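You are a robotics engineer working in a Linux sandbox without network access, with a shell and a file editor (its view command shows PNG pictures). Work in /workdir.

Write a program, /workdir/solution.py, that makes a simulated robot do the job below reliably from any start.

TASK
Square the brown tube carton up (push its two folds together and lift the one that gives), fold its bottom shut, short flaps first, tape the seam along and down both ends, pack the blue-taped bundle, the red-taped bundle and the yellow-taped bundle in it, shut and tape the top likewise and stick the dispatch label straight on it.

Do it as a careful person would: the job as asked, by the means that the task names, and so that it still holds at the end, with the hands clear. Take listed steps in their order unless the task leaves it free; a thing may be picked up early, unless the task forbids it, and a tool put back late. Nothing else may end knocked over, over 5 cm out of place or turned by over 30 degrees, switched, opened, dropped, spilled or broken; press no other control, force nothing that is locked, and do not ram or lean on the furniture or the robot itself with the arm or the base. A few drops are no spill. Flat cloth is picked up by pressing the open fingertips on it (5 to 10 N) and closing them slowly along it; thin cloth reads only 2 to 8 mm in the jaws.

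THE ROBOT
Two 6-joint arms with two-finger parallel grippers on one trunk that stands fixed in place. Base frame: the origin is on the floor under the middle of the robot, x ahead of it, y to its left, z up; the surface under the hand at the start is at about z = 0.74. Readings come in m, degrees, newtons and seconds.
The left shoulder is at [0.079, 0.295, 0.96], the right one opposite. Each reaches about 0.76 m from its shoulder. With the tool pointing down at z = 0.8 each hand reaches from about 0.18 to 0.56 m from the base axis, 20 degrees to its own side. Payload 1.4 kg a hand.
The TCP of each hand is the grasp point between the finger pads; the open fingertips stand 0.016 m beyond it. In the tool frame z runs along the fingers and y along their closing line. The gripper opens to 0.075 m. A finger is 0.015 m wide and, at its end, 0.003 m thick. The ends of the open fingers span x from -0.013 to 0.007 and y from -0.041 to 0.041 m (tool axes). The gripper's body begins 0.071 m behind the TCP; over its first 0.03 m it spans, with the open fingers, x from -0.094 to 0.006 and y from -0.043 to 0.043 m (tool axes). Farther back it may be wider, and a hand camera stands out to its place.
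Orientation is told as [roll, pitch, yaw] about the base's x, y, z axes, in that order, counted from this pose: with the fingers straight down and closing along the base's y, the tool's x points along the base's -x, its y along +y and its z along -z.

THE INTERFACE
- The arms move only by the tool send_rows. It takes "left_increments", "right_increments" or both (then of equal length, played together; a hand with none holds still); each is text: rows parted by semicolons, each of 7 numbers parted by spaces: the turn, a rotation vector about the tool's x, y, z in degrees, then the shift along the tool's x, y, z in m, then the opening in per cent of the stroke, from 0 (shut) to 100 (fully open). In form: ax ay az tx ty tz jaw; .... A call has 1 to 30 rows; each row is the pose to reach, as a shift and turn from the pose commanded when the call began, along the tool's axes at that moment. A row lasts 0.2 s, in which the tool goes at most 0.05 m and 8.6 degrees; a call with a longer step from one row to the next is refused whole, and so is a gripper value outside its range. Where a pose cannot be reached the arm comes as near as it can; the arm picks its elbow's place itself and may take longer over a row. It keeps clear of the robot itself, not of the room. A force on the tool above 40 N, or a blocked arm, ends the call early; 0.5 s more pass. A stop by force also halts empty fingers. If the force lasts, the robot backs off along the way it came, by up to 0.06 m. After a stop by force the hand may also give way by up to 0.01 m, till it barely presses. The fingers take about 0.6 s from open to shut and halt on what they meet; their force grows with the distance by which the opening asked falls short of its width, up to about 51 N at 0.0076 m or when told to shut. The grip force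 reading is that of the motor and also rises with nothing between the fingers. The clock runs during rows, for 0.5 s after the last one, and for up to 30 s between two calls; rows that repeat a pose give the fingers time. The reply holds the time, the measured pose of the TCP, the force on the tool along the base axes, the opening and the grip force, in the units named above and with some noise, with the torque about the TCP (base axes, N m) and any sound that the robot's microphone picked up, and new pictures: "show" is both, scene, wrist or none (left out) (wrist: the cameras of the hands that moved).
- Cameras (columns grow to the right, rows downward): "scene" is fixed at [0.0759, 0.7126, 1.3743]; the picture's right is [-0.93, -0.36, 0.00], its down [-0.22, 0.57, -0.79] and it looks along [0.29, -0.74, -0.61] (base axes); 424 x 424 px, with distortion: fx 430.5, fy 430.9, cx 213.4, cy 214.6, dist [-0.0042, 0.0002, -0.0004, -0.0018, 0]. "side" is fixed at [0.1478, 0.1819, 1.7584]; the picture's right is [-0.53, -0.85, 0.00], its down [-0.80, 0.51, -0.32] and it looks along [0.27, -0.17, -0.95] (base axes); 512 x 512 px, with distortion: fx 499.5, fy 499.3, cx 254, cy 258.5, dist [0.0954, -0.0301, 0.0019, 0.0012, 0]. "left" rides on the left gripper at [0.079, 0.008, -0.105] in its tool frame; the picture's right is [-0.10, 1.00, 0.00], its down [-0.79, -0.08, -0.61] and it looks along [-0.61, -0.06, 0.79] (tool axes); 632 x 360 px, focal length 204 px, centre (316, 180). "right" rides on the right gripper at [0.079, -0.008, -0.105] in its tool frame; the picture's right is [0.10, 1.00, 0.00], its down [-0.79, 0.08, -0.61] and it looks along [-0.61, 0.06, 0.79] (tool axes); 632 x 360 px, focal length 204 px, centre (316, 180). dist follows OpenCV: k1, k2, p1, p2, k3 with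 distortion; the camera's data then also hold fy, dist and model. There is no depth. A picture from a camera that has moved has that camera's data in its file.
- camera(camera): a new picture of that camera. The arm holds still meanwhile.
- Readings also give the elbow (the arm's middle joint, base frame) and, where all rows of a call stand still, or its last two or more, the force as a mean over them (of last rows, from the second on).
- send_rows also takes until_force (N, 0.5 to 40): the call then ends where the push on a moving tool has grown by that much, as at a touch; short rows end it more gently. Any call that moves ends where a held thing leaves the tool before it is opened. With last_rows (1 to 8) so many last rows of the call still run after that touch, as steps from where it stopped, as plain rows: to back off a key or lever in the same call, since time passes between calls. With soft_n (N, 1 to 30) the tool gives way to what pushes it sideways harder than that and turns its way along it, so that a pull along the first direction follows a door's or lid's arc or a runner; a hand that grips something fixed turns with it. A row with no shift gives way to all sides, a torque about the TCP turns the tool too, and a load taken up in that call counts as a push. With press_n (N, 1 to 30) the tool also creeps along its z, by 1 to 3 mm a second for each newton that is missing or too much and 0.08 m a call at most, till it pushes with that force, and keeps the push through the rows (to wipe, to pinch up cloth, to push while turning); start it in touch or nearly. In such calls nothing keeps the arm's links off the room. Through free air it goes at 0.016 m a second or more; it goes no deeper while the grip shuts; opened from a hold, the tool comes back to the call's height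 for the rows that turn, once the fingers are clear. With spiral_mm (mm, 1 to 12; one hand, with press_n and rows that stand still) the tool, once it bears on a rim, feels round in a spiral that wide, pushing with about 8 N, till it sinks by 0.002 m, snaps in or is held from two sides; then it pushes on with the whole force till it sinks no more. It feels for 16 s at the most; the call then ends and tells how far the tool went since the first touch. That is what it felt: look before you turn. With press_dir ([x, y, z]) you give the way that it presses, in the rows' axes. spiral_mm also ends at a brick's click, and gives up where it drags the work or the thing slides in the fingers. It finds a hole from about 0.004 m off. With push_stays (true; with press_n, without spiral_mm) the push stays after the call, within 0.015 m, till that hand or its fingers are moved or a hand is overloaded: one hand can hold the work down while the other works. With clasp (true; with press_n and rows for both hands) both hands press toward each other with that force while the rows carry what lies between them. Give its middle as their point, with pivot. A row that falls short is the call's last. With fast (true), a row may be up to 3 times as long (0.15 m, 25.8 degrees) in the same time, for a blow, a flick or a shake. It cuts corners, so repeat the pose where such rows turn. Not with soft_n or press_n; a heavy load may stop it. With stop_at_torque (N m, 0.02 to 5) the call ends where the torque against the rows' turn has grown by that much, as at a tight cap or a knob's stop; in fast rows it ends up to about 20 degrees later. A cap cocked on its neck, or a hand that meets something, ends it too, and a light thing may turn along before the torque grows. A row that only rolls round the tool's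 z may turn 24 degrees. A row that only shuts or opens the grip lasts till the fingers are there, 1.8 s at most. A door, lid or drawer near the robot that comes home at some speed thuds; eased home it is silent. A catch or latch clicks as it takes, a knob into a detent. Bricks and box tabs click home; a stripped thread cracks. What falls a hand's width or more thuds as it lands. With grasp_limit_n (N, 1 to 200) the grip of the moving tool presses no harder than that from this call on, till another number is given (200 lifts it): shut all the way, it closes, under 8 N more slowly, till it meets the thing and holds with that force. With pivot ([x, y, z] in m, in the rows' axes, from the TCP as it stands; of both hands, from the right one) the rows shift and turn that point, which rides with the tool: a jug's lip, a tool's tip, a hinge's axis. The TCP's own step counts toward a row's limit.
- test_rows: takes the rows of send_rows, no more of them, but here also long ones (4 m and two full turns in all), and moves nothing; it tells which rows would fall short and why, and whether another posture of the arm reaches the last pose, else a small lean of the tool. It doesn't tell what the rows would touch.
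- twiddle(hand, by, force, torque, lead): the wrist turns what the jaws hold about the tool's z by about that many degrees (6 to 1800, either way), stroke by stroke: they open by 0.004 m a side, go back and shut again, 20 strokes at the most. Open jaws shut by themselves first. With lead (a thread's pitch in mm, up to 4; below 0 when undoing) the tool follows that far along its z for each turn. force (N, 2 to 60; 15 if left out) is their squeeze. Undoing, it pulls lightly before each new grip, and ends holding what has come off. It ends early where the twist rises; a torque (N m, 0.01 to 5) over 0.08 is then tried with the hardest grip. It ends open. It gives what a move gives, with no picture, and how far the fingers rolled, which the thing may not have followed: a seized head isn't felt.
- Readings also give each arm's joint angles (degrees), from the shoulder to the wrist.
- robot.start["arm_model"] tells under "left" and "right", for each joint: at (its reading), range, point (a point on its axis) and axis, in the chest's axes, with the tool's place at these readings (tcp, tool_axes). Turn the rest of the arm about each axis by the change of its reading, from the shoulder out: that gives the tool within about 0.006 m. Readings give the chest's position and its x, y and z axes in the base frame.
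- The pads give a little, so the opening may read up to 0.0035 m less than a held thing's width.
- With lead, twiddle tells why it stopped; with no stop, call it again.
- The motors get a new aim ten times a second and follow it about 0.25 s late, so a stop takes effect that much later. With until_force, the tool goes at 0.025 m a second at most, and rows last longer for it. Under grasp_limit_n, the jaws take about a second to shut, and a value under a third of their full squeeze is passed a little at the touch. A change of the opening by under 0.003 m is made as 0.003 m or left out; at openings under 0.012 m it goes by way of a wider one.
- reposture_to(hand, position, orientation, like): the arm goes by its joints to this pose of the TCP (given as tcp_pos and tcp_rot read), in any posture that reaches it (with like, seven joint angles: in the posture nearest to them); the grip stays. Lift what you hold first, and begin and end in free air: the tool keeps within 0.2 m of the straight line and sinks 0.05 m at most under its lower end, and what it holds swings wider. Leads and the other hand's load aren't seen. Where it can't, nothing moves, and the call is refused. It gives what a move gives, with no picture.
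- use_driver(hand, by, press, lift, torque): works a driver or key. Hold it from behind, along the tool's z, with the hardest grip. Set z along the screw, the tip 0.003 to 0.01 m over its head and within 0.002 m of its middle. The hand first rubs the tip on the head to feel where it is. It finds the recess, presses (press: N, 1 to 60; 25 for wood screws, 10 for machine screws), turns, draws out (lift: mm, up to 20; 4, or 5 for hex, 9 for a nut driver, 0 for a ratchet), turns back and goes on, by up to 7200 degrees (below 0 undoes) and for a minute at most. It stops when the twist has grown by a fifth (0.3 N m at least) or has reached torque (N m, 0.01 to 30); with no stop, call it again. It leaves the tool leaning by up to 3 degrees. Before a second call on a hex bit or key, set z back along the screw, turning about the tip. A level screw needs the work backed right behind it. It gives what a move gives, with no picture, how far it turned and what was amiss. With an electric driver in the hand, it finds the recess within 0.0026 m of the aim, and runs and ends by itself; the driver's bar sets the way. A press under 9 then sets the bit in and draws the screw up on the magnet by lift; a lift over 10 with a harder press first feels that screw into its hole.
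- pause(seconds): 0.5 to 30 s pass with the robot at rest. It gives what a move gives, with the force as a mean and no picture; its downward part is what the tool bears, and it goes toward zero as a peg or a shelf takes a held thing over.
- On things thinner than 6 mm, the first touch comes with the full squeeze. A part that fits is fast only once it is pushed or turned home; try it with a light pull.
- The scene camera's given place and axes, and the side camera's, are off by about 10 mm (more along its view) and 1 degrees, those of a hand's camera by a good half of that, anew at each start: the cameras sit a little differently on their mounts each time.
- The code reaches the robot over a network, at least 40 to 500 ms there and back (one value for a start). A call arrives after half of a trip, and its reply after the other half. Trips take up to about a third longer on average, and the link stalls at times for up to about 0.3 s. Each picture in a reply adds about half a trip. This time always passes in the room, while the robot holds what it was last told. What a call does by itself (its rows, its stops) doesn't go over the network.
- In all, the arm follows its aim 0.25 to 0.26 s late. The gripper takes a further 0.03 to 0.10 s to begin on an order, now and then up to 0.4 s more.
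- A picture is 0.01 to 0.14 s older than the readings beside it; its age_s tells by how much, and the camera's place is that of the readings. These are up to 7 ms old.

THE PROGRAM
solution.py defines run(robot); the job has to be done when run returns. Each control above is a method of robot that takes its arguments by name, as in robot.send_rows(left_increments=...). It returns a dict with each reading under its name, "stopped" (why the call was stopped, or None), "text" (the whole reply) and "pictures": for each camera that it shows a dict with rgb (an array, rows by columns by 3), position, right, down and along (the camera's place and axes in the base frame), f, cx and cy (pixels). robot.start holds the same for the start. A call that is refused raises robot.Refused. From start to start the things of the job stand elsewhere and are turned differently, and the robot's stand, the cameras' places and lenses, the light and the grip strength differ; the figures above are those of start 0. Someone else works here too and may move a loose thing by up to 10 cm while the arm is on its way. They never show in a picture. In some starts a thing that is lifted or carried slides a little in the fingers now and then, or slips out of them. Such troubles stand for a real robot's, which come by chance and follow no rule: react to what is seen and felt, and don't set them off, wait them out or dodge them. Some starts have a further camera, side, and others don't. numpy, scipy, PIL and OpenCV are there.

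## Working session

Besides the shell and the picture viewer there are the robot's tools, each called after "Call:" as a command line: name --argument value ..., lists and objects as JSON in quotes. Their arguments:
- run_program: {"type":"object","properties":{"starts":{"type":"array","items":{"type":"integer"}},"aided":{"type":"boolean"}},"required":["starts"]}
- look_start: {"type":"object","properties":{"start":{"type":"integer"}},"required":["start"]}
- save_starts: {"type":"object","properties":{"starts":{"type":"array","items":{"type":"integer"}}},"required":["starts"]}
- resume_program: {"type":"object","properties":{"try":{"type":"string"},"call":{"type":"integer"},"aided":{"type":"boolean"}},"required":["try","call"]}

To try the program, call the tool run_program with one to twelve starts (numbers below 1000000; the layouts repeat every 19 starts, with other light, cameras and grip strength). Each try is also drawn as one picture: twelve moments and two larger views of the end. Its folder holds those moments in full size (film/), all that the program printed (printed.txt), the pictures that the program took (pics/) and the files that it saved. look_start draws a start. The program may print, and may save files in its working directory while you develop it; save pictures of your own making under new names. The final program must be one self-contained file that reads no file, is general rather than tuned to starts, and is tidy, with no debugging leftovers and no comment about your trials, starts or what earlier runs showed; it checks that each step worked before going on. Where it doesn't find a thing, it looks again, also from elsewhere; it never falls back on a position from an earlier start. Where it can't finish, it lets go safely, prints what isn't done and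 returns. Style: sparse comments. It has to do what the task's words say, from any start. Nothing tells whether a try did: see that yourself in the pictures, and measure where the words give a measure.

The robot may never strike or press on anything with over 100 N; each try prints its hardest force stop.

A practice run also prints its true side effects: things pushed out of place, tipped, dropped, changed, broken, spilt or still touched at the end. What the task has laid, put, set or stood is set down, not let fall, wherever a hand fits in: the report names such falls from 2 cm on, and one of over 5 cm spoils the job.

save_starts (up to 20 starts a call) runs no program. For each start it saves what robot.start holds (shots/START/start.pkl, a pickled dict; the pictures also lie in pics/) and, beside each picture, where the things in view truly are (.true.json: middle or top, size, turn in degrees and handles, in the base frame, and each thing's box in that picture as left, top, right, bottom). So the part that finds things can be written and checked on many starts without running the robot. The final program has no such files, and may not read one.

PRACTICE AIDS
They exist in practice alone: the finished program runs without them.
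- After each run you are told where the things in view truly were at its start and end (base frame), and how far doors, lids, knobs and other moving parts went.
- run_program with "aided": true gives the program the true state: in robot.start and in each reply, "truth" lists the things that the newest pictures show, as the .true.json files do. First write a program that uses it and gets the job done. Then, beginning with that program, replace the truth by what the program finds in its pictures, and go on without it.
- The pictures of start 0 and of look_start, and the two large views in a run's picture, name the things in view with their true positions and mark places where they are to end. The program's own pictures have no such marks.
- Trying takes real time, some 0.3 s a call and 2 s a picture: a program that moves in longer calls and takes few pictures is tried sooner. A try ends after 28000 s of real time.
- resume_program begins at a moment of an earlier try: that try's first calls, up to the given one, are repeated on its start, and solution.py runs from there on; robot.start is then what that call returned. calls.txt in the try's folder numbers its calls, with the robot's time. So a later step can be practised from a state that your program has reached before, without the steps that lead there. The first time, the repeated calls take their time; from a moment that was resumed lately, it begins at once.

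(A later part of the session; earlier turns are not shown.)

```bash
cd /workdir && cat src/70_opening.py
```

```text
# ---------------------------------------------------------------- clearing the table

WORK_PLACE = vec(0.38, -0.08, TABLE)


class Clearing(Planner):
    @plan(facing=EITHER, lean=(-10, 0, 55, 12))
    def taking(self, at, bundle, c):
        grip = with_point(TIP, vec(0, 0, 0.011), aim(90 * (1 - sign(c.facing)), c.lean))
        path = (at @ grip).moved(z=column(0.07, 0))
        ease = self.ease(self.stance("left", path, bundle.jaw), without=[bundle.name], avoid=self.boxes["carton"])
        return SimpleNamespace(ease=ease + 6, grip=grip, ready={"left": (path.listed()[0], bundle.jaw)})

    def parking(self, at, bundle, grip):
        """How well a place suits a bundle: for the hand, among the other things, and for being away from the work."""
        box, upright = bundle.boxes(at)[0], with_point(TIP, vec(0, 0, 0.011), aim(90 * (1 - sign(grip.R[1, 1]))))
        hands = [self.ease(self.stance("left", (at @ g).moved(z=column(0.07, 0)), bundle.jaw), without=[bundle.name]) for g in (grip, upright)]
        points = box.points((7, 2, 1))
        remote = np.minimum(norm(points - WORK_PLACE) - 0.53, FLAT.boxes(self.carton.at)[0].distance(points) - 0.16).min(-1)
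        return 2 * least(*hands), 2 * least(self.room(box, [bundle.name]) - 30, self.support(box) - 15), 400 * np.minimum(remote, 0)

    def parking_place(self, bundle, grip):
        """A better place for a bundle, or None."""
        c = search(lambda c: self.parking(spot(c.x, c.y, c.yaw), bundle, grip), 12, 2,
                   x=(0.2, 0.42, 0.6, 2), y=(0.1, 0.7, 0.75, 2), yaw=(-180, 0, 180, 0))
        goal = spot(c.x, c.y, c.yaw)
        (hand, _, remote), (*fits, better) = self.parking(self.at[bundle.name], bundle, grip), self.parking(goal, bundle, grip)
        return goal if min(fits) > 0 and (better > remote + 10 or hand < 20) else None

    def park(self, bundle):
        motion = self.best(self.taking, self.at[bundle.name], bundle)
        goal = self.parking_place(bundle, motion.grip)
        if goal:
            self.lift(bundle, self.taking, bundle, facing=motion.c.facing)
            self.lay(bundle, goal)

    def clear_table(self):
        self.place(Lying(self.at["carton"], 2))
        waiting = sorted(BUNDLES, key=lambda bundle: norm(self.at[bundle.name].p - self.carton.at.p))

        def park_next():
            self.park(waiting[-1])
            waiting.pop()

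        self.persist(lambda: not waiting, park_next, 8)


# ---------------------------------------------------------------- squaring the carton up

FOLD, HINGE, FLAP_EDGE = vec(-0.123, 0, 0.002), vec(0.12, 0, 0.003), 0.1305


def toward(at, x=0.0, y=0.0, z=0.0):
    return act(at.R, vec(x, y, z))


def on_wall(at, angle, radius, out=0.0, along=0.0):
    """A place on the rising wall of the lying carton."""
    return at @ (HINGE + vec(radius * cos(angle) + out * sin(angle), along, radius * sin(angle) - out * cos(angle)))


def pinch(flap, along, radius, facing, lean):
    return with_point(TIP, flap @ vec(0, along, radius), flap.R @ aim(90 * facing, lean))


class Opening(Clearing):
    cracked, pin_height = False, 0.0055

    @plan(left_along=(-0.04, 0, 0.04, 1), left_yaw=(-60, 45, 150, 1), left_lean=(0, 15, 45),
          right_along=(-0.04, 0, 0.04, 1), right_yaw=(30, 135, 240, 1), right_lean=(0, 15, 45))
    def sliding(self, carton, goal, c):
        at = carton.at.blend(goal, column(0, 0.25, 0.5, 0.75, 1))
        grips = {"left": with_point(TIP, vec(-0.085, c.left_along, 0.008), aim(c.left_yaw, c.left_lean)),
                 "right": with_point(TIP, vec(0.105, c.right_along, 0.011), aim(c.right_yaw, c.right_lean))}
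        ease = least(self.ease(*[self.stance(hand, at @ grips[hand]) for hand in HANDS]), 15 + self.room(FLAT.boxes(carton.at.blend(goal, column(0.25, 0.5, 0.75)))[0]))
        return SimpleNamespace(ease=ease, tips={hand: at @ grips[hand] for hand in HANDS},
                               ready={hand: ((carton.at @ grips[hand]).moved(z=0.04), 0) for hand in HANDS})

    def slide(self, goal):
        """Both hands press on the flat carton and draw it along."""
        m, self.cracked = self.prepare(self.sliding, goal), False
        ends = {hand: m.tips[hand].listed() for hand in HANDS}
        self.move(0.05, **{hand: [ends[hand][0].moved(z=0.005), pushing(hand, ends[hand][0], -4 * UP)] for hand in HANDS})
        drag = {hand: 2.2 * unit(ends[hand][-1].p - ends[hand][0].p) for hand in HANDS}
        self.move(0.05, 15, **{hand: pushing(hand, m.tips[hand], drag[hand] - 4 * UP) for hand in HANDS})
        self.move(0.06, **{hand: [ends[hand][-1], ends[hand][-1].moved(z=0.05)] for hand in HANDS})
        self.place(self.carton.but(at=goal))
        self.review(HANDS)

    @plan(end=EITHER, pin_at=(-0.07, 0.005, 0.01), pin_turn=(-36, 0, 36, 3), pin_tilt=(7, 9, 10), camera=EITHER, swing=(-30, 0, 30), lean=(36, 44, 54))
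    def cracking(self, carton, c):
        at, end, camera = carton.at, sign(c.end), sign(c.camera)
        R = at.R @ rx(-end * c.pin_tilt) @ aim(90 * end + c.pin_turn)
        pin = with_point(vec(0.007, 0, 0.016), at @ vec(c.pin_at, end * FLAP_EDGE, 0), R)
        out = toward(at, y=end)
        finger = TIP - vec(0, camera * 0.2 * STROKE, 0)
        R = at.R @ aim(180 + c.swing, c.lean, 90 * camera)
        angles = column(1, 3, 6, 10, 15, 20, 25, 30)
        lift = with_point(finger, on_wall(at, angles, 0.148, along=end * 0.103) - 0.002 * UP, R)
        inward = np.minimum(angles, 4)
        force = toward(at, -inward * cos(angles) - 2 * sin(angles), 0, 2 * cos(angles) - inward * sin(angles))
        beside = with_point(finger, on_wall(at, column(0, 0, 15, 30), column(0.195, 0.14, 0.14, 0.14), along=end * 0.103), R)
        risen = carton.but(corner=30)
        left = self.stance("left", Pose(pin.p + out * column(0.015, -0.012, -0.012, -0.012)[..., None], pin.R))
        ease = least(self.ease(left, self.stance("right", beside, 40)), self.ease(left, touch=risen.boxes()) + 8,
                     self.room(Box(at, (-0.124, -0.131, 0), (0.284, 0.131, 0.1))), 15 + self.support(Box(at, (-0.12, -0.07, 0), (0.12, 0.07, 0))))
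        start = with_point(finger, at @ vec(0.295, end * 0.103, 0.001), R)
        return SimpleNamespace(ease=ease, pin=pin, out=out, lift=lift, force=force, finger=finger, start=start,
                               ready={"left": (Pose(pin.p + 0.012 * out + 0.035 * UP, pin.R), 0), "right": (start.moved(z=0.03), 40)})

    def crack(self):
        """The left fingertip pins the rim of the lower flap, which stands out a little, while the right lifts the fold."""
        m = self.prepare(self.cracking)
        outside = Pose(m.pin.p + 0.01 * m.out, m.pin.R)
        higher = self.feel_table(left=outside, right=m.start)
        level, near = outside.moved(z=higher["left"] + self.pin_height), vec(0.004, 0.004, 0.0012)
        self.exact(near, left=level, right=m.start.moved(z=higher["right"] + 0.0035))
        for inward in (0.007, 0.013, 0.019):
            self.exact(near, left=Pose(level.p - inward * m.out, level.R))
        pinned = Pose(self.tool("left").p - 0.003 * UP, m.pin.R)
        pushed = m.out * min(0.0, (pinned.p - m.pin.p) @ m.out + 0.004)
        self.move(0.04, left=pushing("left", pinned.moved(z=-0.002), -3 * UP - 0.3 * m.out))
        rim = self.tool("left").p[2] - outside.p[2] - higher["left"]
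        self.pin_height += -0.0015 if rim > 0.005 else 0.0008
        if rim > 0.005:
            self.move(0.05, left=[pinned, m.ready["left"][0]])
            raise Trouble("the fingertip has missed the flap's rim")
        self.move(0.05, left=pushing("left", pinned, -11 * UP - 0.5 * m.out))
        for inward in (0.012, 0.024):
            self.exact(near, right=m.start.moved(*pushed + toward(self.carton.at, -inward, 0, higher["right"] + 0.0025)))
        self.move(0.03, right=pushing("right", m.lift.moved(*pushed + higher["right"] * UP), m.force, m.finger))
        self.move(0.05, left=[pinned, Pose(pinned.p + 0.015 * m.out + 0.012 * UP, pinned.R), m.ready["left"][0].moved(z=0.03)])
        at = self.carton.at.moved(*pushed)
        away = toward(at, 1)
        top = self.tool("right")
        self.move(0.05, right=[Pose(top.p + 0.03 * away - 0.035 * UP, top.R), m.start.moved(z=0.012), m.start.moved(z=0.05)])
        self.place(self.carton.but(at=at, corner=6))
        self.cracked = True
        self.review(HANDS)

    @plan(left_tilt=(-25, 0, 25), left_camera=EITHER, right_tilt=(-25, 0, 25), right_camera=EITHER, lean=(8, 15, 28))
    def squaring(self, carton, c):
        at = carton.at

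        def left(angle, out=0.0):
            R = at.R @ rx(c.left_tilt) @ aim(0, np.interp(angle, (50, 100), (31, 58)), 90 * sign(c.left_camera))
            return with_point(TIP, at @ (FOLD - vec(out, 0, 0)), R)

        R = at.R @ rx(c.right_tilt) @ aim(180, c.lean, 90 * sign(c.right_camera))

        def right(angle, out=0.0):
            low, high = on_wall(at, angle, WIDTH) + toward(at, 0.004, 0, -0.01), on_wall(at, angle, 0.146, 0.006)
            return with_point(TIP, low + np.clip((np.asarray(angle)[..., None] - 80) / 15, 0, 1) * (high - low) + toward(at, out), R)

        def top(angle, inward=0.03):
            return with_point(TIP, on_wall(at, angle, WIDTH) + toward(at, -inward, 0, 0.005), R)

        angles, outs = column(5, 30, 60, 90, 115), column(0.02, 0, 0, 0, 0)
        ease = least(self.ease(self.stance("left", left(angles, outs)), self.stance("right", right(angles, outs))),
                     self.ease(self.stance("left", left(115, 0.07).moved(z=0.01))), self.ease(self.stance("right", top(135))),
                     self.room(Box(at, (-0.124, -0.131, 0), (0.28, 0.131, 0.1))), self.room(Box(at, (-0.24, -0.131, 0.05), (0.2, 0.131, 0.167))))
        angle = np.maximum(carton.corner, 5)
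        return SimpleNamespace(ease=ease, left=left, right=right, top=top,
                               ready={"left": (left(angle, 0.018).moved(z=0.03), 0), "right": (right(angle, 0.02).moved(z=0.03), 0)})

    def square(self):
        """The hands push the two folds together while the right one rises; bent well past square, the tube stays so."""
        m = self.prepare(self.squaring)
        at, first = self.carton.at, max(self.carton.corner, 5)
        self.exact(0.002, left=m.left(first, 0.006).moved(z=0.006), right=m.right(first, 0.008))
        self.move(0.05, left=pushing("left", m.left(first, 0.006), -6 * UP))
        at = at.along(-0.006)
        m = self.squaring(self.carton.but(at=at), m.c)
        angles = column(first, first, *np.arange(first, 90, 5), 90, 95, 100, 105, 110, 115, 118)
        push = np.interp(angles, (15, 20, 30, 35, 45, 50, 70, 80, 90, 95), (12, 8, 8, 6, 6, 4, 4, 3, 3, 1.5))
        push[:2] *= column(0.25, 0.65)
        right = m.right(angles)
        line = unit(at @ FOLD - right @ TIP) * push[..., None]
        line = np.where(angles[..., None] > 90, toward(at, -push, 0, -np.interp(angles, (95, 115), (0, 1.5))), line + 0.5 * UP)
        backing = -line * vec(0.8, 0.8, 0) - UP * np.interp(angles, (30, 80), (6, 2))[..., None]
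        lefts, rights = pushing("left", m.left(angles), backing).listed(), pushing("right", right, line).listed()
        half, self.cracked = max(3, int((angles < 48).sum())), False
        self.move(0.04, left=lefts[:half], right=rights[:half])
        between = (self.tool("right") @ TIP - self.tool("left") @ TIP) - (right.listed()[half - 1] @ TIP - at @ FOLD)
        if between @ toward(at, 1) > 0.025:
            self.move(0.05, left=[*lefts[half - 1::-1], m.ready["left"][0]], right=[*rights[half - 1::-1], m.right(first, 0.03), m.right(first, 0.03).moved(z=0.03)])
            raise Trouble("the tube has stayed flat")
        self.move(0.04, left=lefts[half:], right=rights[half:])
        self.move(0.04, right=[pushing("right", m.top(118, -0.006).moved(z=0.012), toward(at, -1)), m.top(118, 0.01).moved(z=0.012),
                               pushing("right", m.top(116, 0.03), -4 * UP)])
        self.move(0.1, left=m.left(115, 0.09).moved(z=0.01))
        self.place(self.carton.but(at=at, corner=135))
        self.rest("left")
        down = column(4, 4, 4, 4, 5, 5, 2.5, 2, 1.5, 0)
        angles = column(120, 125, 130, 135, 135, 135, 125, 115, 105, 95)
        self.move(0.05, right=[pushing("right", m.top(angles), toward(at, 0, 0, -down)), m.top(95).moved(z=0.05)])
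        self.place(self.carton.but(corner=88))
        self.review(HANDS, *self.guesses())

    def open_up(self):
        x, y, yaw = *self.carton.at.p[:2], self.carton.at.yaw
        begun = self.carton.corner > 15 or self.cracked

        def uses(carton):
            return [(self.squaring, carton)] + ([] if begun else [(self.cracking, carton), (self.grasping, carton.but(corner=88), "right")])

        if self.well_placed(uses, -6 if begun else 12, self.sliding, self.slide, x=(0.25, x, 0.6), y=(-0.25, y, 0.35), yaw=(yaw - 50, yaw, yaw + 50)):
            self.square() if begun else self.crack()

    def square_up(self):
        self.persist(lambda: self.carton.corner > 68, self.open_up, 10)

    # ------------------------------------------------------------ standing it up

    def upper_pinch(self, carton, bend, c):
        return pinch(carton.flap(1, -bend), c.along, FLAP - 0.035, sign(c.facing), c.lean)

    @plan(facing=EITHER, lean=(-20, 25, 70, 2), along=(-0.06, 0, 0.06, 2), bend=(5, 15, 25))
    def grasping(self, carton, hand, c):
        first = self.upper_pinch(carton, c.bend, c)
        arm = self.stance(hand, first.along(z=column(-0.05, 0)), 70)
        ease = least(self.ease(arm, touch=[carton.leaf(1, -c.bend)]), 8 + self.ease(arm, avoid=[carton.leaf(k) for k in (0, 2, 3)]))
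        return SimpleNamespace(ease=ease, first=first)

    @plan(**grasping.ranges, last=(70, 85, 90))
    def standing(self, carton, hand, goal, c):
        goal = goal.turned(rz(180.0 * (np.abs(wrap(goal.yaw - carton.at.yaw - 30)) > 90)))
        grasp = self.grasping(carton, hand, c)
        grip, half = carton.frame.inv() @ self.upper_pinch(carton, 0, c), CARD + WIDTH / 2 * sin(carton.corner)
        foot, end = (carton.frame @ Pose((0, -half, -carton.height), rx(-90))), goal.along(y=-half)

        def tilted(foot, tilt):
            return foot @ Pose(R=rx(90 - tilt)) @ Pose((0, half, carton.height))

        share = column(*np.linspace(0, 1, 7))
        frames = tilted(foot.blend(end, share).moved(z=0.03), c.bend + share * (c.last - 5 - c.bend))
        tilts = c.last - 10 + column(0, 0.5, 1) * (100 - c.last)
        hinge = carton.frame.inv() @ carton.flap(1, 0)
        landing = tilted(end, tilts) @ hinge.turned(ry(-(tilts - np.minimum(tilts, c.last)))) @ (hinge.inv() @ grip)
        final = tilted(end, 90) @ hinge.turned(ry(c.last - 90)) @ (hinge.inv() @ grip)
        bulk = Box(frames, (-0.13, -half, -carton.height), (0.13, half, FLAP))
        ease = least(grasp.ease, self.ease(self.stance(hand, frames @ grip)), self.ease(self.stance(hand, landing)), self.room(bulk),
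                     25 + self.support(Carton(goal).bulk()), self.ease(self.stance(hand, final.along(z=-0.05), 50)))
        return SimpleNamespace(ease=ease, first=grasp.first, carry=frames @ grip, landing=landing, final=final,
                               ready={hand: (grasp.first.along(z=-0.055), 70)})

    def stand(self, hand, goal):
        """Pinches the upper flap, swings the carton upright just clear of the table, and sets it down."""
        m = self.prepare(self.standing, hand, goal)
        lying = self.carton
        self.move(0.05, **{hand: m.first.moved(z=-0.012)})
        self.move(0.05, jaw={hand: 0}, **{hand: [m.first] * 3})
        if not 0.001 < self.width(hand) < 0.006:
            self.grip(hand, 60)
            raise Trouble("the flap is not in the fingers")
        upright = Carton(goal, min(lying.corner, 90), OPEN, lying.sealed)
        try:
            self.move(0.08, 25, **{hand: pushing(hand, m.carry, UP)})
            self.move(0.05, **{hand: m.landing})
            self.grip(hand, 50)
            self.move(0.06, **{hand: m.final.along(z=-0.05)})
        except Trouble:
            self.withdraw()
        self.place(upright)
        self.review([hand], lying)
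```

```bash
cd /workdir && cat src/80_closing.py
```

```text
# ---------------------------------------------------------------- folding the flaps

FOLDING_SPOTS = dict(x=(0.28, 0.39, 0.58), y=(-0.2, 0.02, 0.25), yaw=(65, 97, 125))
TAPING_SPOTS = dict(x=(0.28, 0.44, 0.62), y=(-0.32, -0.04, 0.25), yaw=(100, 145, 185))


class Folding(Opening):
    @plan(swing=(-20, 0, 20), lean=(66, 72, 76), along=(-0.02, 0, 0.02))
    def creasing(self, carton, k, c):
        hand, R = "left" if k else "right", carton.wall(k).R @ aim(c.swing, c.lean)

        def edge(angle):
            return with_point(EDGE, carton.flap(k, angle) @ vec(0, c.along, FLAP - 0.002), R)

        arm = self.stance(hand, edge(column(0, 0, 40, 80)).moved(z=column(0.04, 0, 0, 0)))
        ease = least(self.ease(arm), 10 + self.ease(arm, avoid=[*carton.walls(), carton.leaf(1), carton.leaf(3)]))
        return SimpleNamespace(ease=ease, hand=hand, edge=edge, ready={hand: (edge(carton.flaps[k]).moved(z=0.04), 0)})

    def crease(self, k):
        """From across the carton, the fingers' sloping edge bears down on a short flap, which slides inward along it."""
        m = self.prepare(self.creasing, k)
        hand, first = m.hand, self.carton.flaps[k]
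        angles = np.linspace(first, 82, 9)
        down = m.edge(angles)
        self.move(0.1, **{hand: m.edge(first).moved(z=0.008)})
        self.move(0.05, **{hand: pushing(hand, down, np.interp(angles - first, (0, 10, 35), (3, 5, 7))[:, None] * down.R[:, 0], EDGE)})
        self.move(0.1, **{hand: [m.edge(vec(65, 45, 25)), m.edge(10).moved(z=0.04)]})
        self.bend(**{OTHER[hand]: 52})
        self.review([hand], *self.guesses())

    def bend(self, **angles):
        self.place(self.carton.but(flaps=[angles.get(name, angle) for name, angle in zip(SIDES, self.carton.flaps)]))

    # ------------------------------------------------------------ the long flaps, pinched

    def pinching(self, carton, k, hand, c, last):
        side, first = 1 if (k == 3) == (hand == "left") else -1, carton.flaps[k]

        def grip(angle, at=carton.at):
            return pinch(carton.but(at=at).flap(k, angle), side * c.along, 0.058, -side, c.lean)

        arm = self.stance(hand, grip(first + column(0, 0, 0.5, 1) * (last - first)).along(z=column(-0.045, 0, 0, 0)), 20)
        ease = self.ease(arm, avoid=[carton.leaf(4 - k)], touch=[*carton.walls(), carton.leaf(0), carton.leaf(2)])
        return SimpleNamespace(ease=ease, k=k, hand=hand, grip=grip, ready={hand: (grip(first).along(z=-0.045), 40)})

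    def roll(self, m, angles, down):
        self.move(0.05, 20, **{m.hand: pushing(m.hand, m.grip(vec(*angles), self.carton.at), -np.reshape(down, (-1, 1)) * UP)})
        if not 0.001 < self.width(m.hand) < 0.008:
            raise Trouble("the flap is not in the fingers")

    def nip(self, m):
        self.move(0.06, **{m.hand: m.grip(self.carton.flaps[m.k])})
        self.grip(m.hand, 0)
        self.roll(m, [self.carton.flaps[m.k]], 0)

    def leave(self, m, angle):
        pose = m.grip(angle, self.carton.at)
        self.move(0.05, 20, **{m.hand: pose})
        self.grip(m.hand, 30)
        self.move(0.08, **{m.hand: pose.along(z=-0.045)})
        self.bend(**{SIDES[m.k]: angle})
        self.review([m.hand], *self.guesses())

    @plan(lean=(40, 74, 95), along=(0.07, 0.088, 0.1), swing=(-8, 0, 18), last=(56, 75, 75))
    def trapping(self, carton, c):
        def across(angle, lean, out=0.0):
            return with_point(LENS, carton.flap(2, angle).moved(z=CARD) @ vec(0.002 + out, -0.015, 0.058), carton.frame.R @ aim(c.swing, lean))

        m = self.pinching(carton, 3, "left", c, c.last)
        m.across, m.away = across, across(90, 46).moved(*np.moveaxis(toward(carton.at, column(0, -0.05), column(0.015, 0.03), column(0.03, 0.1)), -1, 0))
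        right = self.stance("right", across(column(40, 70, 100, 100), column(72, 78, 40, 40), column(0.035, 0, 0, 0)))
        m.ease = least(m.ease, 8 + self.ease(self.stance("left", m.grip(column(0, 0, 0, 40))), right), self.ease(self.stance("right", m.away)))
        m.ready["right"] = (across(carton.flaps[2] - 8, 72, 0.03), 0)
        return m

    def trap(self):
        """The right hand holds both short flaps down, with its tip and its camera, while the left rolls the far flap over them."""
        m = self.prepare(self.trapping)
        self.nip(m)
        angles, leans, forces = np.array([(40, 72, 0), (55, 75, 3), (70, 78, 4), (85, 78, 4), (90, 62, 4), (95, 46, 5), (100, 40, 5)], float).T
        self.move(0.05, 20, right=pushing("right", m.across(angles, leans), -forces[:, None] * self.carton.flap(2, angles).R[..., 0], LENS))
        self.roll(m, np.linspace(self.carton.flaps[3], 40, 5), 7)
        self.move(0.1, right=m.away)
        self.roll(m, (*np.linspace(48, m.c.last, 4), m.c.last, 50, 42), (7, 8, 9, 9, 9, 5, 2.5))
        self.bend(left=86, right=86)
        self.leave(m, 32)

    @plan(lean=(20, 74, 95), along=(0.04, 0.088, 0.1), last=(56, 68, 68))
    def rolling(self, carton, k, hand, c):
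        return self.pinching(carton, k, hand, c, c.last)

    def roll_in(self, k, hand):
        m = self.prepare(self.rolling, k, hand)
        self.nip(m)
        self.roll(m, (*np.linspace(self.carton.flaps[k], m.c.last, 8), m.c.last, 50, 40), (6, 8, *[9] * 7, 5, 2))
        self.leave(m, 30)

    @plan(lean=(10, 74, 95), along=(0.03, 0.088, 0.1))
    def hauling(self, carton, k, hand, goal, c):
        angle = 48 * (carton.flaps[k] > 15)
        m, on_way = self.pinching(carton, k, hand, c, angle), carton.but(at=carton.at.blend(goal, column(0.25, 0.5, 0.75, 1)))
        arms = self.stance(hand, m.grip(angle, on_way.at)), self.stance(hand, m.grip(carton.flaps[k], goal).along(z=column(0, -0.045)), 30)
        m.ease, m.angle = least(m.ease, *map(self.ease, arms), self.room(on_way.bulk(0.06)), self.support(on_way.bulk()) + 25), angle
        return m

    def haul(self, k, hand, goal):
        """Takes the carton along by a flap; an open tube would be drawn askew, so it is carried."""
        m = self.prepare(self.hauling, k, hand, goal)
        lifted = not m.angle and not self.carton.sealed
        self.nip(m)
        for _ in range(3):
            at = self.carton.at
            far, turned = at.gap(goal)
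            if far < 0.008 and turned < 2.5:
                break
            pull = 5.0 * self.carton.sealed * unit(goal.p - at.p) * min(1.0, far / 0.01) + (1.0 if lifted else -2.5) * UP
            on_way = m.grip(m.angle, at.blend(goal, np.linspace(0, 1, 9))).moved(z=0.015 * lifted)
            self.move(0.06, 20, **{hand: pushing(hand, on_way, pull)})
            self.place(self.carton.but(at=goal))
            self.roll(m, [m.angle], 0 if lifted else 2.5)
            grip, tool, angle = goal.inv() @ m.grip(m.angle, goal), self.tool(hand), self.carton.flaps[k]
            yaw = (tool @ grip.inv()).yaw
            self.place(self.carton.but(at=spot(*(tool.p - rz(yaw) @ grip.p)[:2], yaw)))
            self.bend(**{SIDES[k]: m.angle})
            if not self.inspect([hand], 1.5):
                raise Trouble("the carton has not followed")
            self.bend(**{SIDES[k]: angle})
        self.leave(m, self.carton.flaps[k])

    def stands_well(self, uses, enough=5, **ranges):
        """Tells whether the open carton's spot suits these uses; if not, hauls it to a better one."""
        eases = {(k, hand): self.best(self.hauling, self.carton, k, hand, self.carton.at).ease for k in (3, 1) for hand in HANDS}
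        k, hand = (3, "left") if eases[3, "left"] > 5 else max(eases, key=eases.get)
        return self.well_placed(uses, enough, self.hauling, self.haul, k, hand, **ranges)

    @plan(along=(-0.06, 0, 0.06, 2), left_swing=(-88, 45, 88, 1), right_swing=(-88, 45, 88, 1), left_lean=(15, 40, 70), right_lean=(15, 40, 70))
    def flattening(self, carton, c):
        def tip(hand, share, out=0.0):
            k, along, R = (3, c.along, aim(180 + c.left_swing, c.left_lean)) if hand == "left" else (1, -c.along, aim(180 + c.right_swing, c.right_lean))
            flap = carton.flap(k, carton.flaps[k] + share * (90 - carton.flaps[k]))
            return with_point(TIP, flap @ vec(0.005 + out, along, 0.052), carton.wall(k).R @ R), -flap.R[..., 0]

        arms = [self.stance(hand, tip(hand, column(0, 0, 1), column(0.025, 0, 0))[0]) for hand in HANDS]
        return SimpleNamespace(ease=self.ease(*arms, touch=carton.boxes()), tip=tip, ready={hand: (tip(hand, 0, 0.025)[0], 0) for hand in HANDS})

    def flatten(self):
        """Pressed right down from both sides at once, the long flaps spring back less far."""
        m = self.prepare(self.flattening)
        shares, forces = column(0, 0.2, 0.4, 0.6, 0.8, 1, 1, 1, 0.7, 0.45, 0.3), column(0, 2.5, 5, 7, 8, 10, 13, 13, 5, 1.5, 0)
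        paths = {hand: m.tip(hand, shares) for hand in HANDS}
        self.move(0.05, **{hand: [pushing(hand, pose, forces[..., None] * inward), m.tip(hand, 0.3, 0.035)[0]] for hand, (pose, inward) in paths.items()})
        self.bend(near=50, far=50)
        self.review(HANDS, *self.guesses())

    def folding_uses(self, carton):
        creased = carton.but(at=carton.at.turned(rz(0 if carton.sealed else -5)), flaps=CREASED)
        return [(self.creasing, carton, 2), (self.creasing, carton, 0), (self.trapping, creased)]


# ---------------------------------------------------------------- taping

NOSE = ROLLER + GUN_MIDDLE * UP
GUN_UPRIGHT = np.array([[-1.0, 0, 0], [0, 0, 1], [0, 1, 0]])

# Where the roller's axis is when it touches an end wall or the top, and how far down the ends it goes.
END, TOP, LOWEST = LENGTH / 2 + CARD + 0.012, CARD / 2 + 0.012, -0.058

# The roller's way: place along the seam, height, the gun's tilt, and the push along and down. It rounds the edges lightly.
UP_THE_END = [(-END - 0.015, LOWEST, 75, 0, 0), (-END, LOWEST, 75, 1, 0), (-END, LOWEST, 75, 5.2, 0), (-END, -0.007, 75, 5.2, 0)]
ONTO_THE_TOP = [(-END, -0.005, 75, 1, 0), (-END, 0.009, 75, 0, 0), (-0.128, TOP + 0.004, 75, 0, 0), (-0.114, TOP + 0.004, 74, 0, 0),
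                (-0.11, TOP, 73, 0, 1), (-0.109, TOP, 73, 0, 7.5), (-0.025, TOP, 70, 0, 7.5)]
ALONG_THE_TOP = [(0.04, TOP, 55, 0, 7.5), (0.1, TOP, 35, 0, 7.5)]
OVER_THE_EDGE = [(0.116, TOP, 32, 0, 7), (0.116, TOP, 32, 0, 1), (0.133, TOP + 0.002, 30, 0, 0), (END + 0.008, 0.004, 30, 0, 0), (END + 0.008, -0.012, 30, 0, 0),
                 (END, -0.012, 30, -1, 0), (END, -0.014, 30, -5.7, 0)]
DOWN_THE_END = [(END, LOWEST, 30, -5.7, 0)]


def gun_grip(backward, lean, along=-0.061):
    return Pose(vec(along, -0.017, GUN_MIDDLE - 0.006), aim(180 * backward, lean))


class Taping(Folding):
    @plan(along=(-0.14, -0.062, -0.06, 8), lean=(-10, 10, 50))
    def turning(self, at, goal, c):
        grip, on_way = gun_grip(False, c.lean, c.along), at.blend(goal, column(0, 0, 0.33, 0.66, 1, 1))
        arm = self.stance("right", on_way.moved(z=column(0.05, 0, 0, 0, 0, 0.05)) @ grip, GUN.jaw)
        boxes = GUN.boxes(at.blend(goal, column(0.33, 0.66, 1)))
        clear = [8 + 1000 * self.carton.bulk(FLAP).distance(box.points((3, 2, 1))).min(-1) for box in boxes]
        ease = least(self.ease(arm, avoid=self.boxes["carton"], without=[GUN.name]) + 5, *clear, *[self.room(box, [GUN.name]) for box in boxes],
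                     self.support(Box(on_way, (-0.03, -0.04, 0), (0.09, 0.05, 0))))
        return SimpleNamespace(ease=ease, grip=grip, ready={"right": ((at @ grip).moved(z=0.05), GUN.jaw)})

    @plan(lean=(-12, 0, 12))
    def wielding(self, at, c):
        grip = gun_grip(True, c.lean)
        arm = self.stance("right", at.moved(z=column(0.1, 0)) @ grip, GUN.jaw)
        ease = self.ease(arm, avoid=self.boxes["carton"], without=[GUN.name])
        return SimpleNamespace(ease=ease, grip=grip, ready={"right": ((at @ grip).moved(z=0.06), GUN.jaw)})

    def turn_gun(self, goal):
        """Draws the gun along the table by its handle."""
        grip = self.grasp(GUN, self.turning, goal).grip
        at = self.at[GUN.name]
        self.hold("right", grip, GUN.balls, GUN.weight / 3)
        self.move(0.05, 20, right=at.blend(goal, np.linspace(0, 1, 5)) @ grip)
        self.hold("right")
        self.exact(0.003, right=goal @ grip)
        self.lay(GUN, goal)

    def take_gun(self, lean):
        """Taping needs the hand the other way round on the handle than the gun's place allows, so it is turned first."""
        if self.best(self.wielding, self.at[GUN.name], lean=(lean, lean, lean)).ease < 8:
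            at, held = self.at[GUN.name], plan(lean=(lean, lean, lean))(lambda at, c: self.wielding(at, c))
            x, y, yaw = *at.p[:2], at.yaw
            self.turn_gun(self.best_spot(lambda goal: [(self.turning, at, goal), (held, goal)], x=(0.22, x, 0.7), y=(-0.65, y, 0), yaw=(20, 65, 150))[0])
        self.lift(GUN, self.wielding, lean=(lean, lean, lean))

    @plan(lean=(-12, 0, 12), astride_at=(0.05, 0.06, 0.085), astride_swing=(-25, 0, 25), astride_lean=(30, 40, 72),
          aside_at=(-0.03, 0.01, 0.04), aside_swing=(-15, 30, 75), aside_lean=(20, 35, 72))
    def taping(self, carton, c):
        frame, grip = carton.frame, self.grips.get(GUN.name) or gun_grip(True, c.lean)
        held = np.column_stack([gun_grip(True, np.mean(c.lean)).inv() @ GUN.balls[:, :3], GUN.balls[:, 3]])

        def gun(x, z, tilt):
            return frame @ with_point(NOSE, vec(x, 0, z), ry(-np.asarray(tilt)) @ GUN_UPRIGHT) @ grip

        def astride(z):
            off_middle = FLAP * (sin(carton.flaps[3]) - sin(carton.flaps[1])) / 2 * np.clip(z / 0.045, 0, 1)
            return frame @ with_point(TIP, vec(c.astride_at, off_middle, z), aim(180 + c.astride_swing, c.astride_lean))

        def aside(z, y=-0.02):
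            return frame @ with_point(TIP, vec(c.aside_at, y, z), aim(90 + c.aside_swing, c.aside_lean))

        early = self.stance("right", gun(column(-0.175, -END, -0.122, -0.03), column(0, LOWEST, TOP, TOP), column(75, 75, 72, 70)), 29, held)
        late = self.stance("right", gun(column(-0.03, 0.04, 0.1, END, END, END + 0.035), column(TOP, TOP, TOP, LOWEST, LOWEST, -0.05), column(70, 55, 35, 30, 57, 57)), 29, held)
        ease = least(self.ease(early, self.stance("left", astride(column(0.09, 0.005, 0.005, 0.03)), 50)),
                     self.ease(late, self.stance("left", aside(column(0.04, 0.04, 0, 0, 0, 0), column(-0.085, -0.085, *[-0.02] * 4)))))
        return SimpleNamespace(ease=ease, gun=gun, astride=astride, aside=aside, roller=grip.inv() @ NOSE, error=np.zeros(3),
                               ready={"right": (gun(-0.175, 0, 75), 0), "left": (astride(0.09), 100)})

    def draw(self, m, way):
        """Leads the roller along a way. Gives the sounds: the tape rips as it is laid, and snaps when it is cut or torn."""
        x, z, tilt, along, down = np.array(way, float).T
        self.sounds = []
        self.move(0.035, 15, right=pushing("right", m.gun(x, z, tilt), toward(self.carton.at, self.firmness * along, 0, -down), m.roller))
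        return self.sounds

    def follow(self, m, axis, touched):
        """Takes the carton to be where the roller touches it: it may have slid, and the reckoning is a little off."""
        error = (self.carton.frame.inv() @ self.tool("right") @ m.roller)[axis] - touched
        self.place(self.carton.but(at=self.carton.at.along(*np.clip(error, -0.012, (0.05, 0, 0.012)) * np.eye(3)[axis])))
        return self.suited(self.taping, self.carton, m.c)

    def bear_down(self, hand, pose):
        """Presses as hard as the soft arm can without counting as blocked."""
        self.move(0.08, **{hand: pushing(hand, pose, -11 * UP)})
        room = min(np.divide(MOST_BEYOND, self.told[hand].gap(self.reading(hand))))
        self.move(0.08, **{hand: pushing(hand, pose, -min(11 * room, 20) * UP)})

    def straddle(self, step, *given, **paths):
        """The flaps may slip out from between the left fingers as they go down, which stops a move but does no harm."""
        try:
            step(*given, **paths)
        except Trouble as trouble:
            if "(left hand): the held thing left" not in str(trouble):
                raise
            self.anchor("left")
            step(*given, **paths)

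    def tape(self):
        """The left hand holds the long flaps down, then the carton, while the right draws the gun up, along and down."""
        lean = self.best(self.taping, self.carton).c.lean
        self.take_gun(lean)
        self.lay_tape(lean)

    def lay_tape(self, lean):
        m = self.prepare(self.taping, lean=lean)
        self.check_grip(GUN, *HANDS)
        m = self.suited(self.taping, self.carton, m.c)
        for z, down, jaw in ((0.062, 0, 100), (0.045, 6, 100), (0.035, 9, 75), (0.025, 11, 58), (0.015, 11, 45), (0.005, 11, 35)):
            self.straddle(self.move, 0.05, jaw={"left": jaw}, left=pushing("left", m.astride(z), -down * UP))
        self.straddle(self.bear_down, "left", m.astride(0.003))
        up = self.draw(m, UP_THE_END)
        m = self.follow(m, 0, -END)
        self.draw(m, ONTO_THE_TOP[:1])
        self.straddle(self.move, 0.2, left=pushing("left", m.astride(0.003), -12 * UP))
        top = self.draw(m, ONTO_THE_TOP[1:])
        self.straddle(self.move, 0.1, left=[m.astride(0.01), m.astride(0.05)])
        self.move(0.15, jaw={"left": 0}, left=m.aside(0.04, -0.085))
        self.place(self.carton.but(flaps=SHUT))
        self.inspect(["left"])
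        top += self.draw(self.suited(self.taping, self.carton, m.c), ALONG_THE_TOP)
        m = self.follow(m, 2, TOP)
        self.move(0.1, left=[m.aside(0.025), m.aside(0.008)])
        self.bear_down("left", m.aside(0.002))
        top += self.draw(m, OVER_THE_EDGE)
        down = self.draw(m, DOWN_THE_END)
        cut = any("snap" in self.draw(m, [(END, LOWEST, tilt, -5, 0)]) for tilt in (44, 52, 58, 64))
        self.draw(m, [(END, LOWEST, 52, 0, 0), (END + 0.035, LOWEST + 0.01, 57, 0, 0)])
        self.move(0.2, left=[m.aside(0.005), m.aside(0.05)])
        self.place(self.carton.but(at=spot(*self.carton.at.p[:2], self.carton.at.yaw)))
        self.strip_whole = cut and all("rip" in part and "snap" not in part for part in (up, top, down))
        self.rest("left")
        self.lay(GUN, self.at[GUN.name])
        self.review(["left"], *self.guesses())
        if not self.taped():
            self.firmness = min(1.3, self.firmness + 0.1)
            raise Trouble("the tape does not run along the seam and down both ends")

    def taped(self):
        return self.strip_whole and min(self.carton.flaps) > 78

    def shut(self):
        left, near, right, far = self.carton.flaps
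        if min(left, right) < 70:
            k = 2 if right < 25 else 0 if left < 25 else None
            if k is not None and far < 15:
                if self.stands_well(lambda carton: [(self.creasing, carton, k)], 0, **FOLDING_SPOTS):
                    self.crease(k)
            elif self.stands_well(lambda carton: [(self.trapping, carton)], 2, **FOLDING_SPOTS):
                self.trap()
        elif min(near, far) < 15:
            k = 1 if near < far else 3
            hand = max(HANDS, key=lambda hand: self.best(self.rolling, self.carton, k, hand).ease)
            if self.stands_well(lambda carton: [(self.rolling, carton, k, hand)], 2, **FOLDING_SPOTS):
                self.roll_in(k, hand)
        elif self.stands_well(lambda carton: [(self.taping, carton), (self.flattening, carton)], 5, **TAPING_SPOTS):
            self.flatten() if sin(near) + sin(far) < 1.38 else self.tape()

    def folding_spot(self, lying, hand, *more):
        def uses(at):
            upright = Carton(at, 90, OPEN, lying.sealed)
            return [*self.folding_uses(upright), (self.standing, lying, hand, at), *[(method, upright) for method in more]]

        return self.best_spot(uses, **FOLDING_SPOTS)

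    def raise_up(self, *more):
        if self.carton.corner < 68:
            return self.open_up()
        hand = "right" if self.best(self.grasping, self.carton, "right").ease > 5 else max(HANDS, key=lambda hand: self.best(self.grasping, self.carton, hand).ease)
        self.stand(hand, self.folding_spot(self.carton, hand, *more)[0])

    def stand_up(self, *more):
        self.persist(lambda: not isinstance(self.carton, Lying), lambda: self.raise_up(*more))

    def close(self):
        self.strip_whole, self.firmness = False, 1.1 if self.carton.sealed else 1.0
        self.persist(self.taped, self.shut, 8)
```

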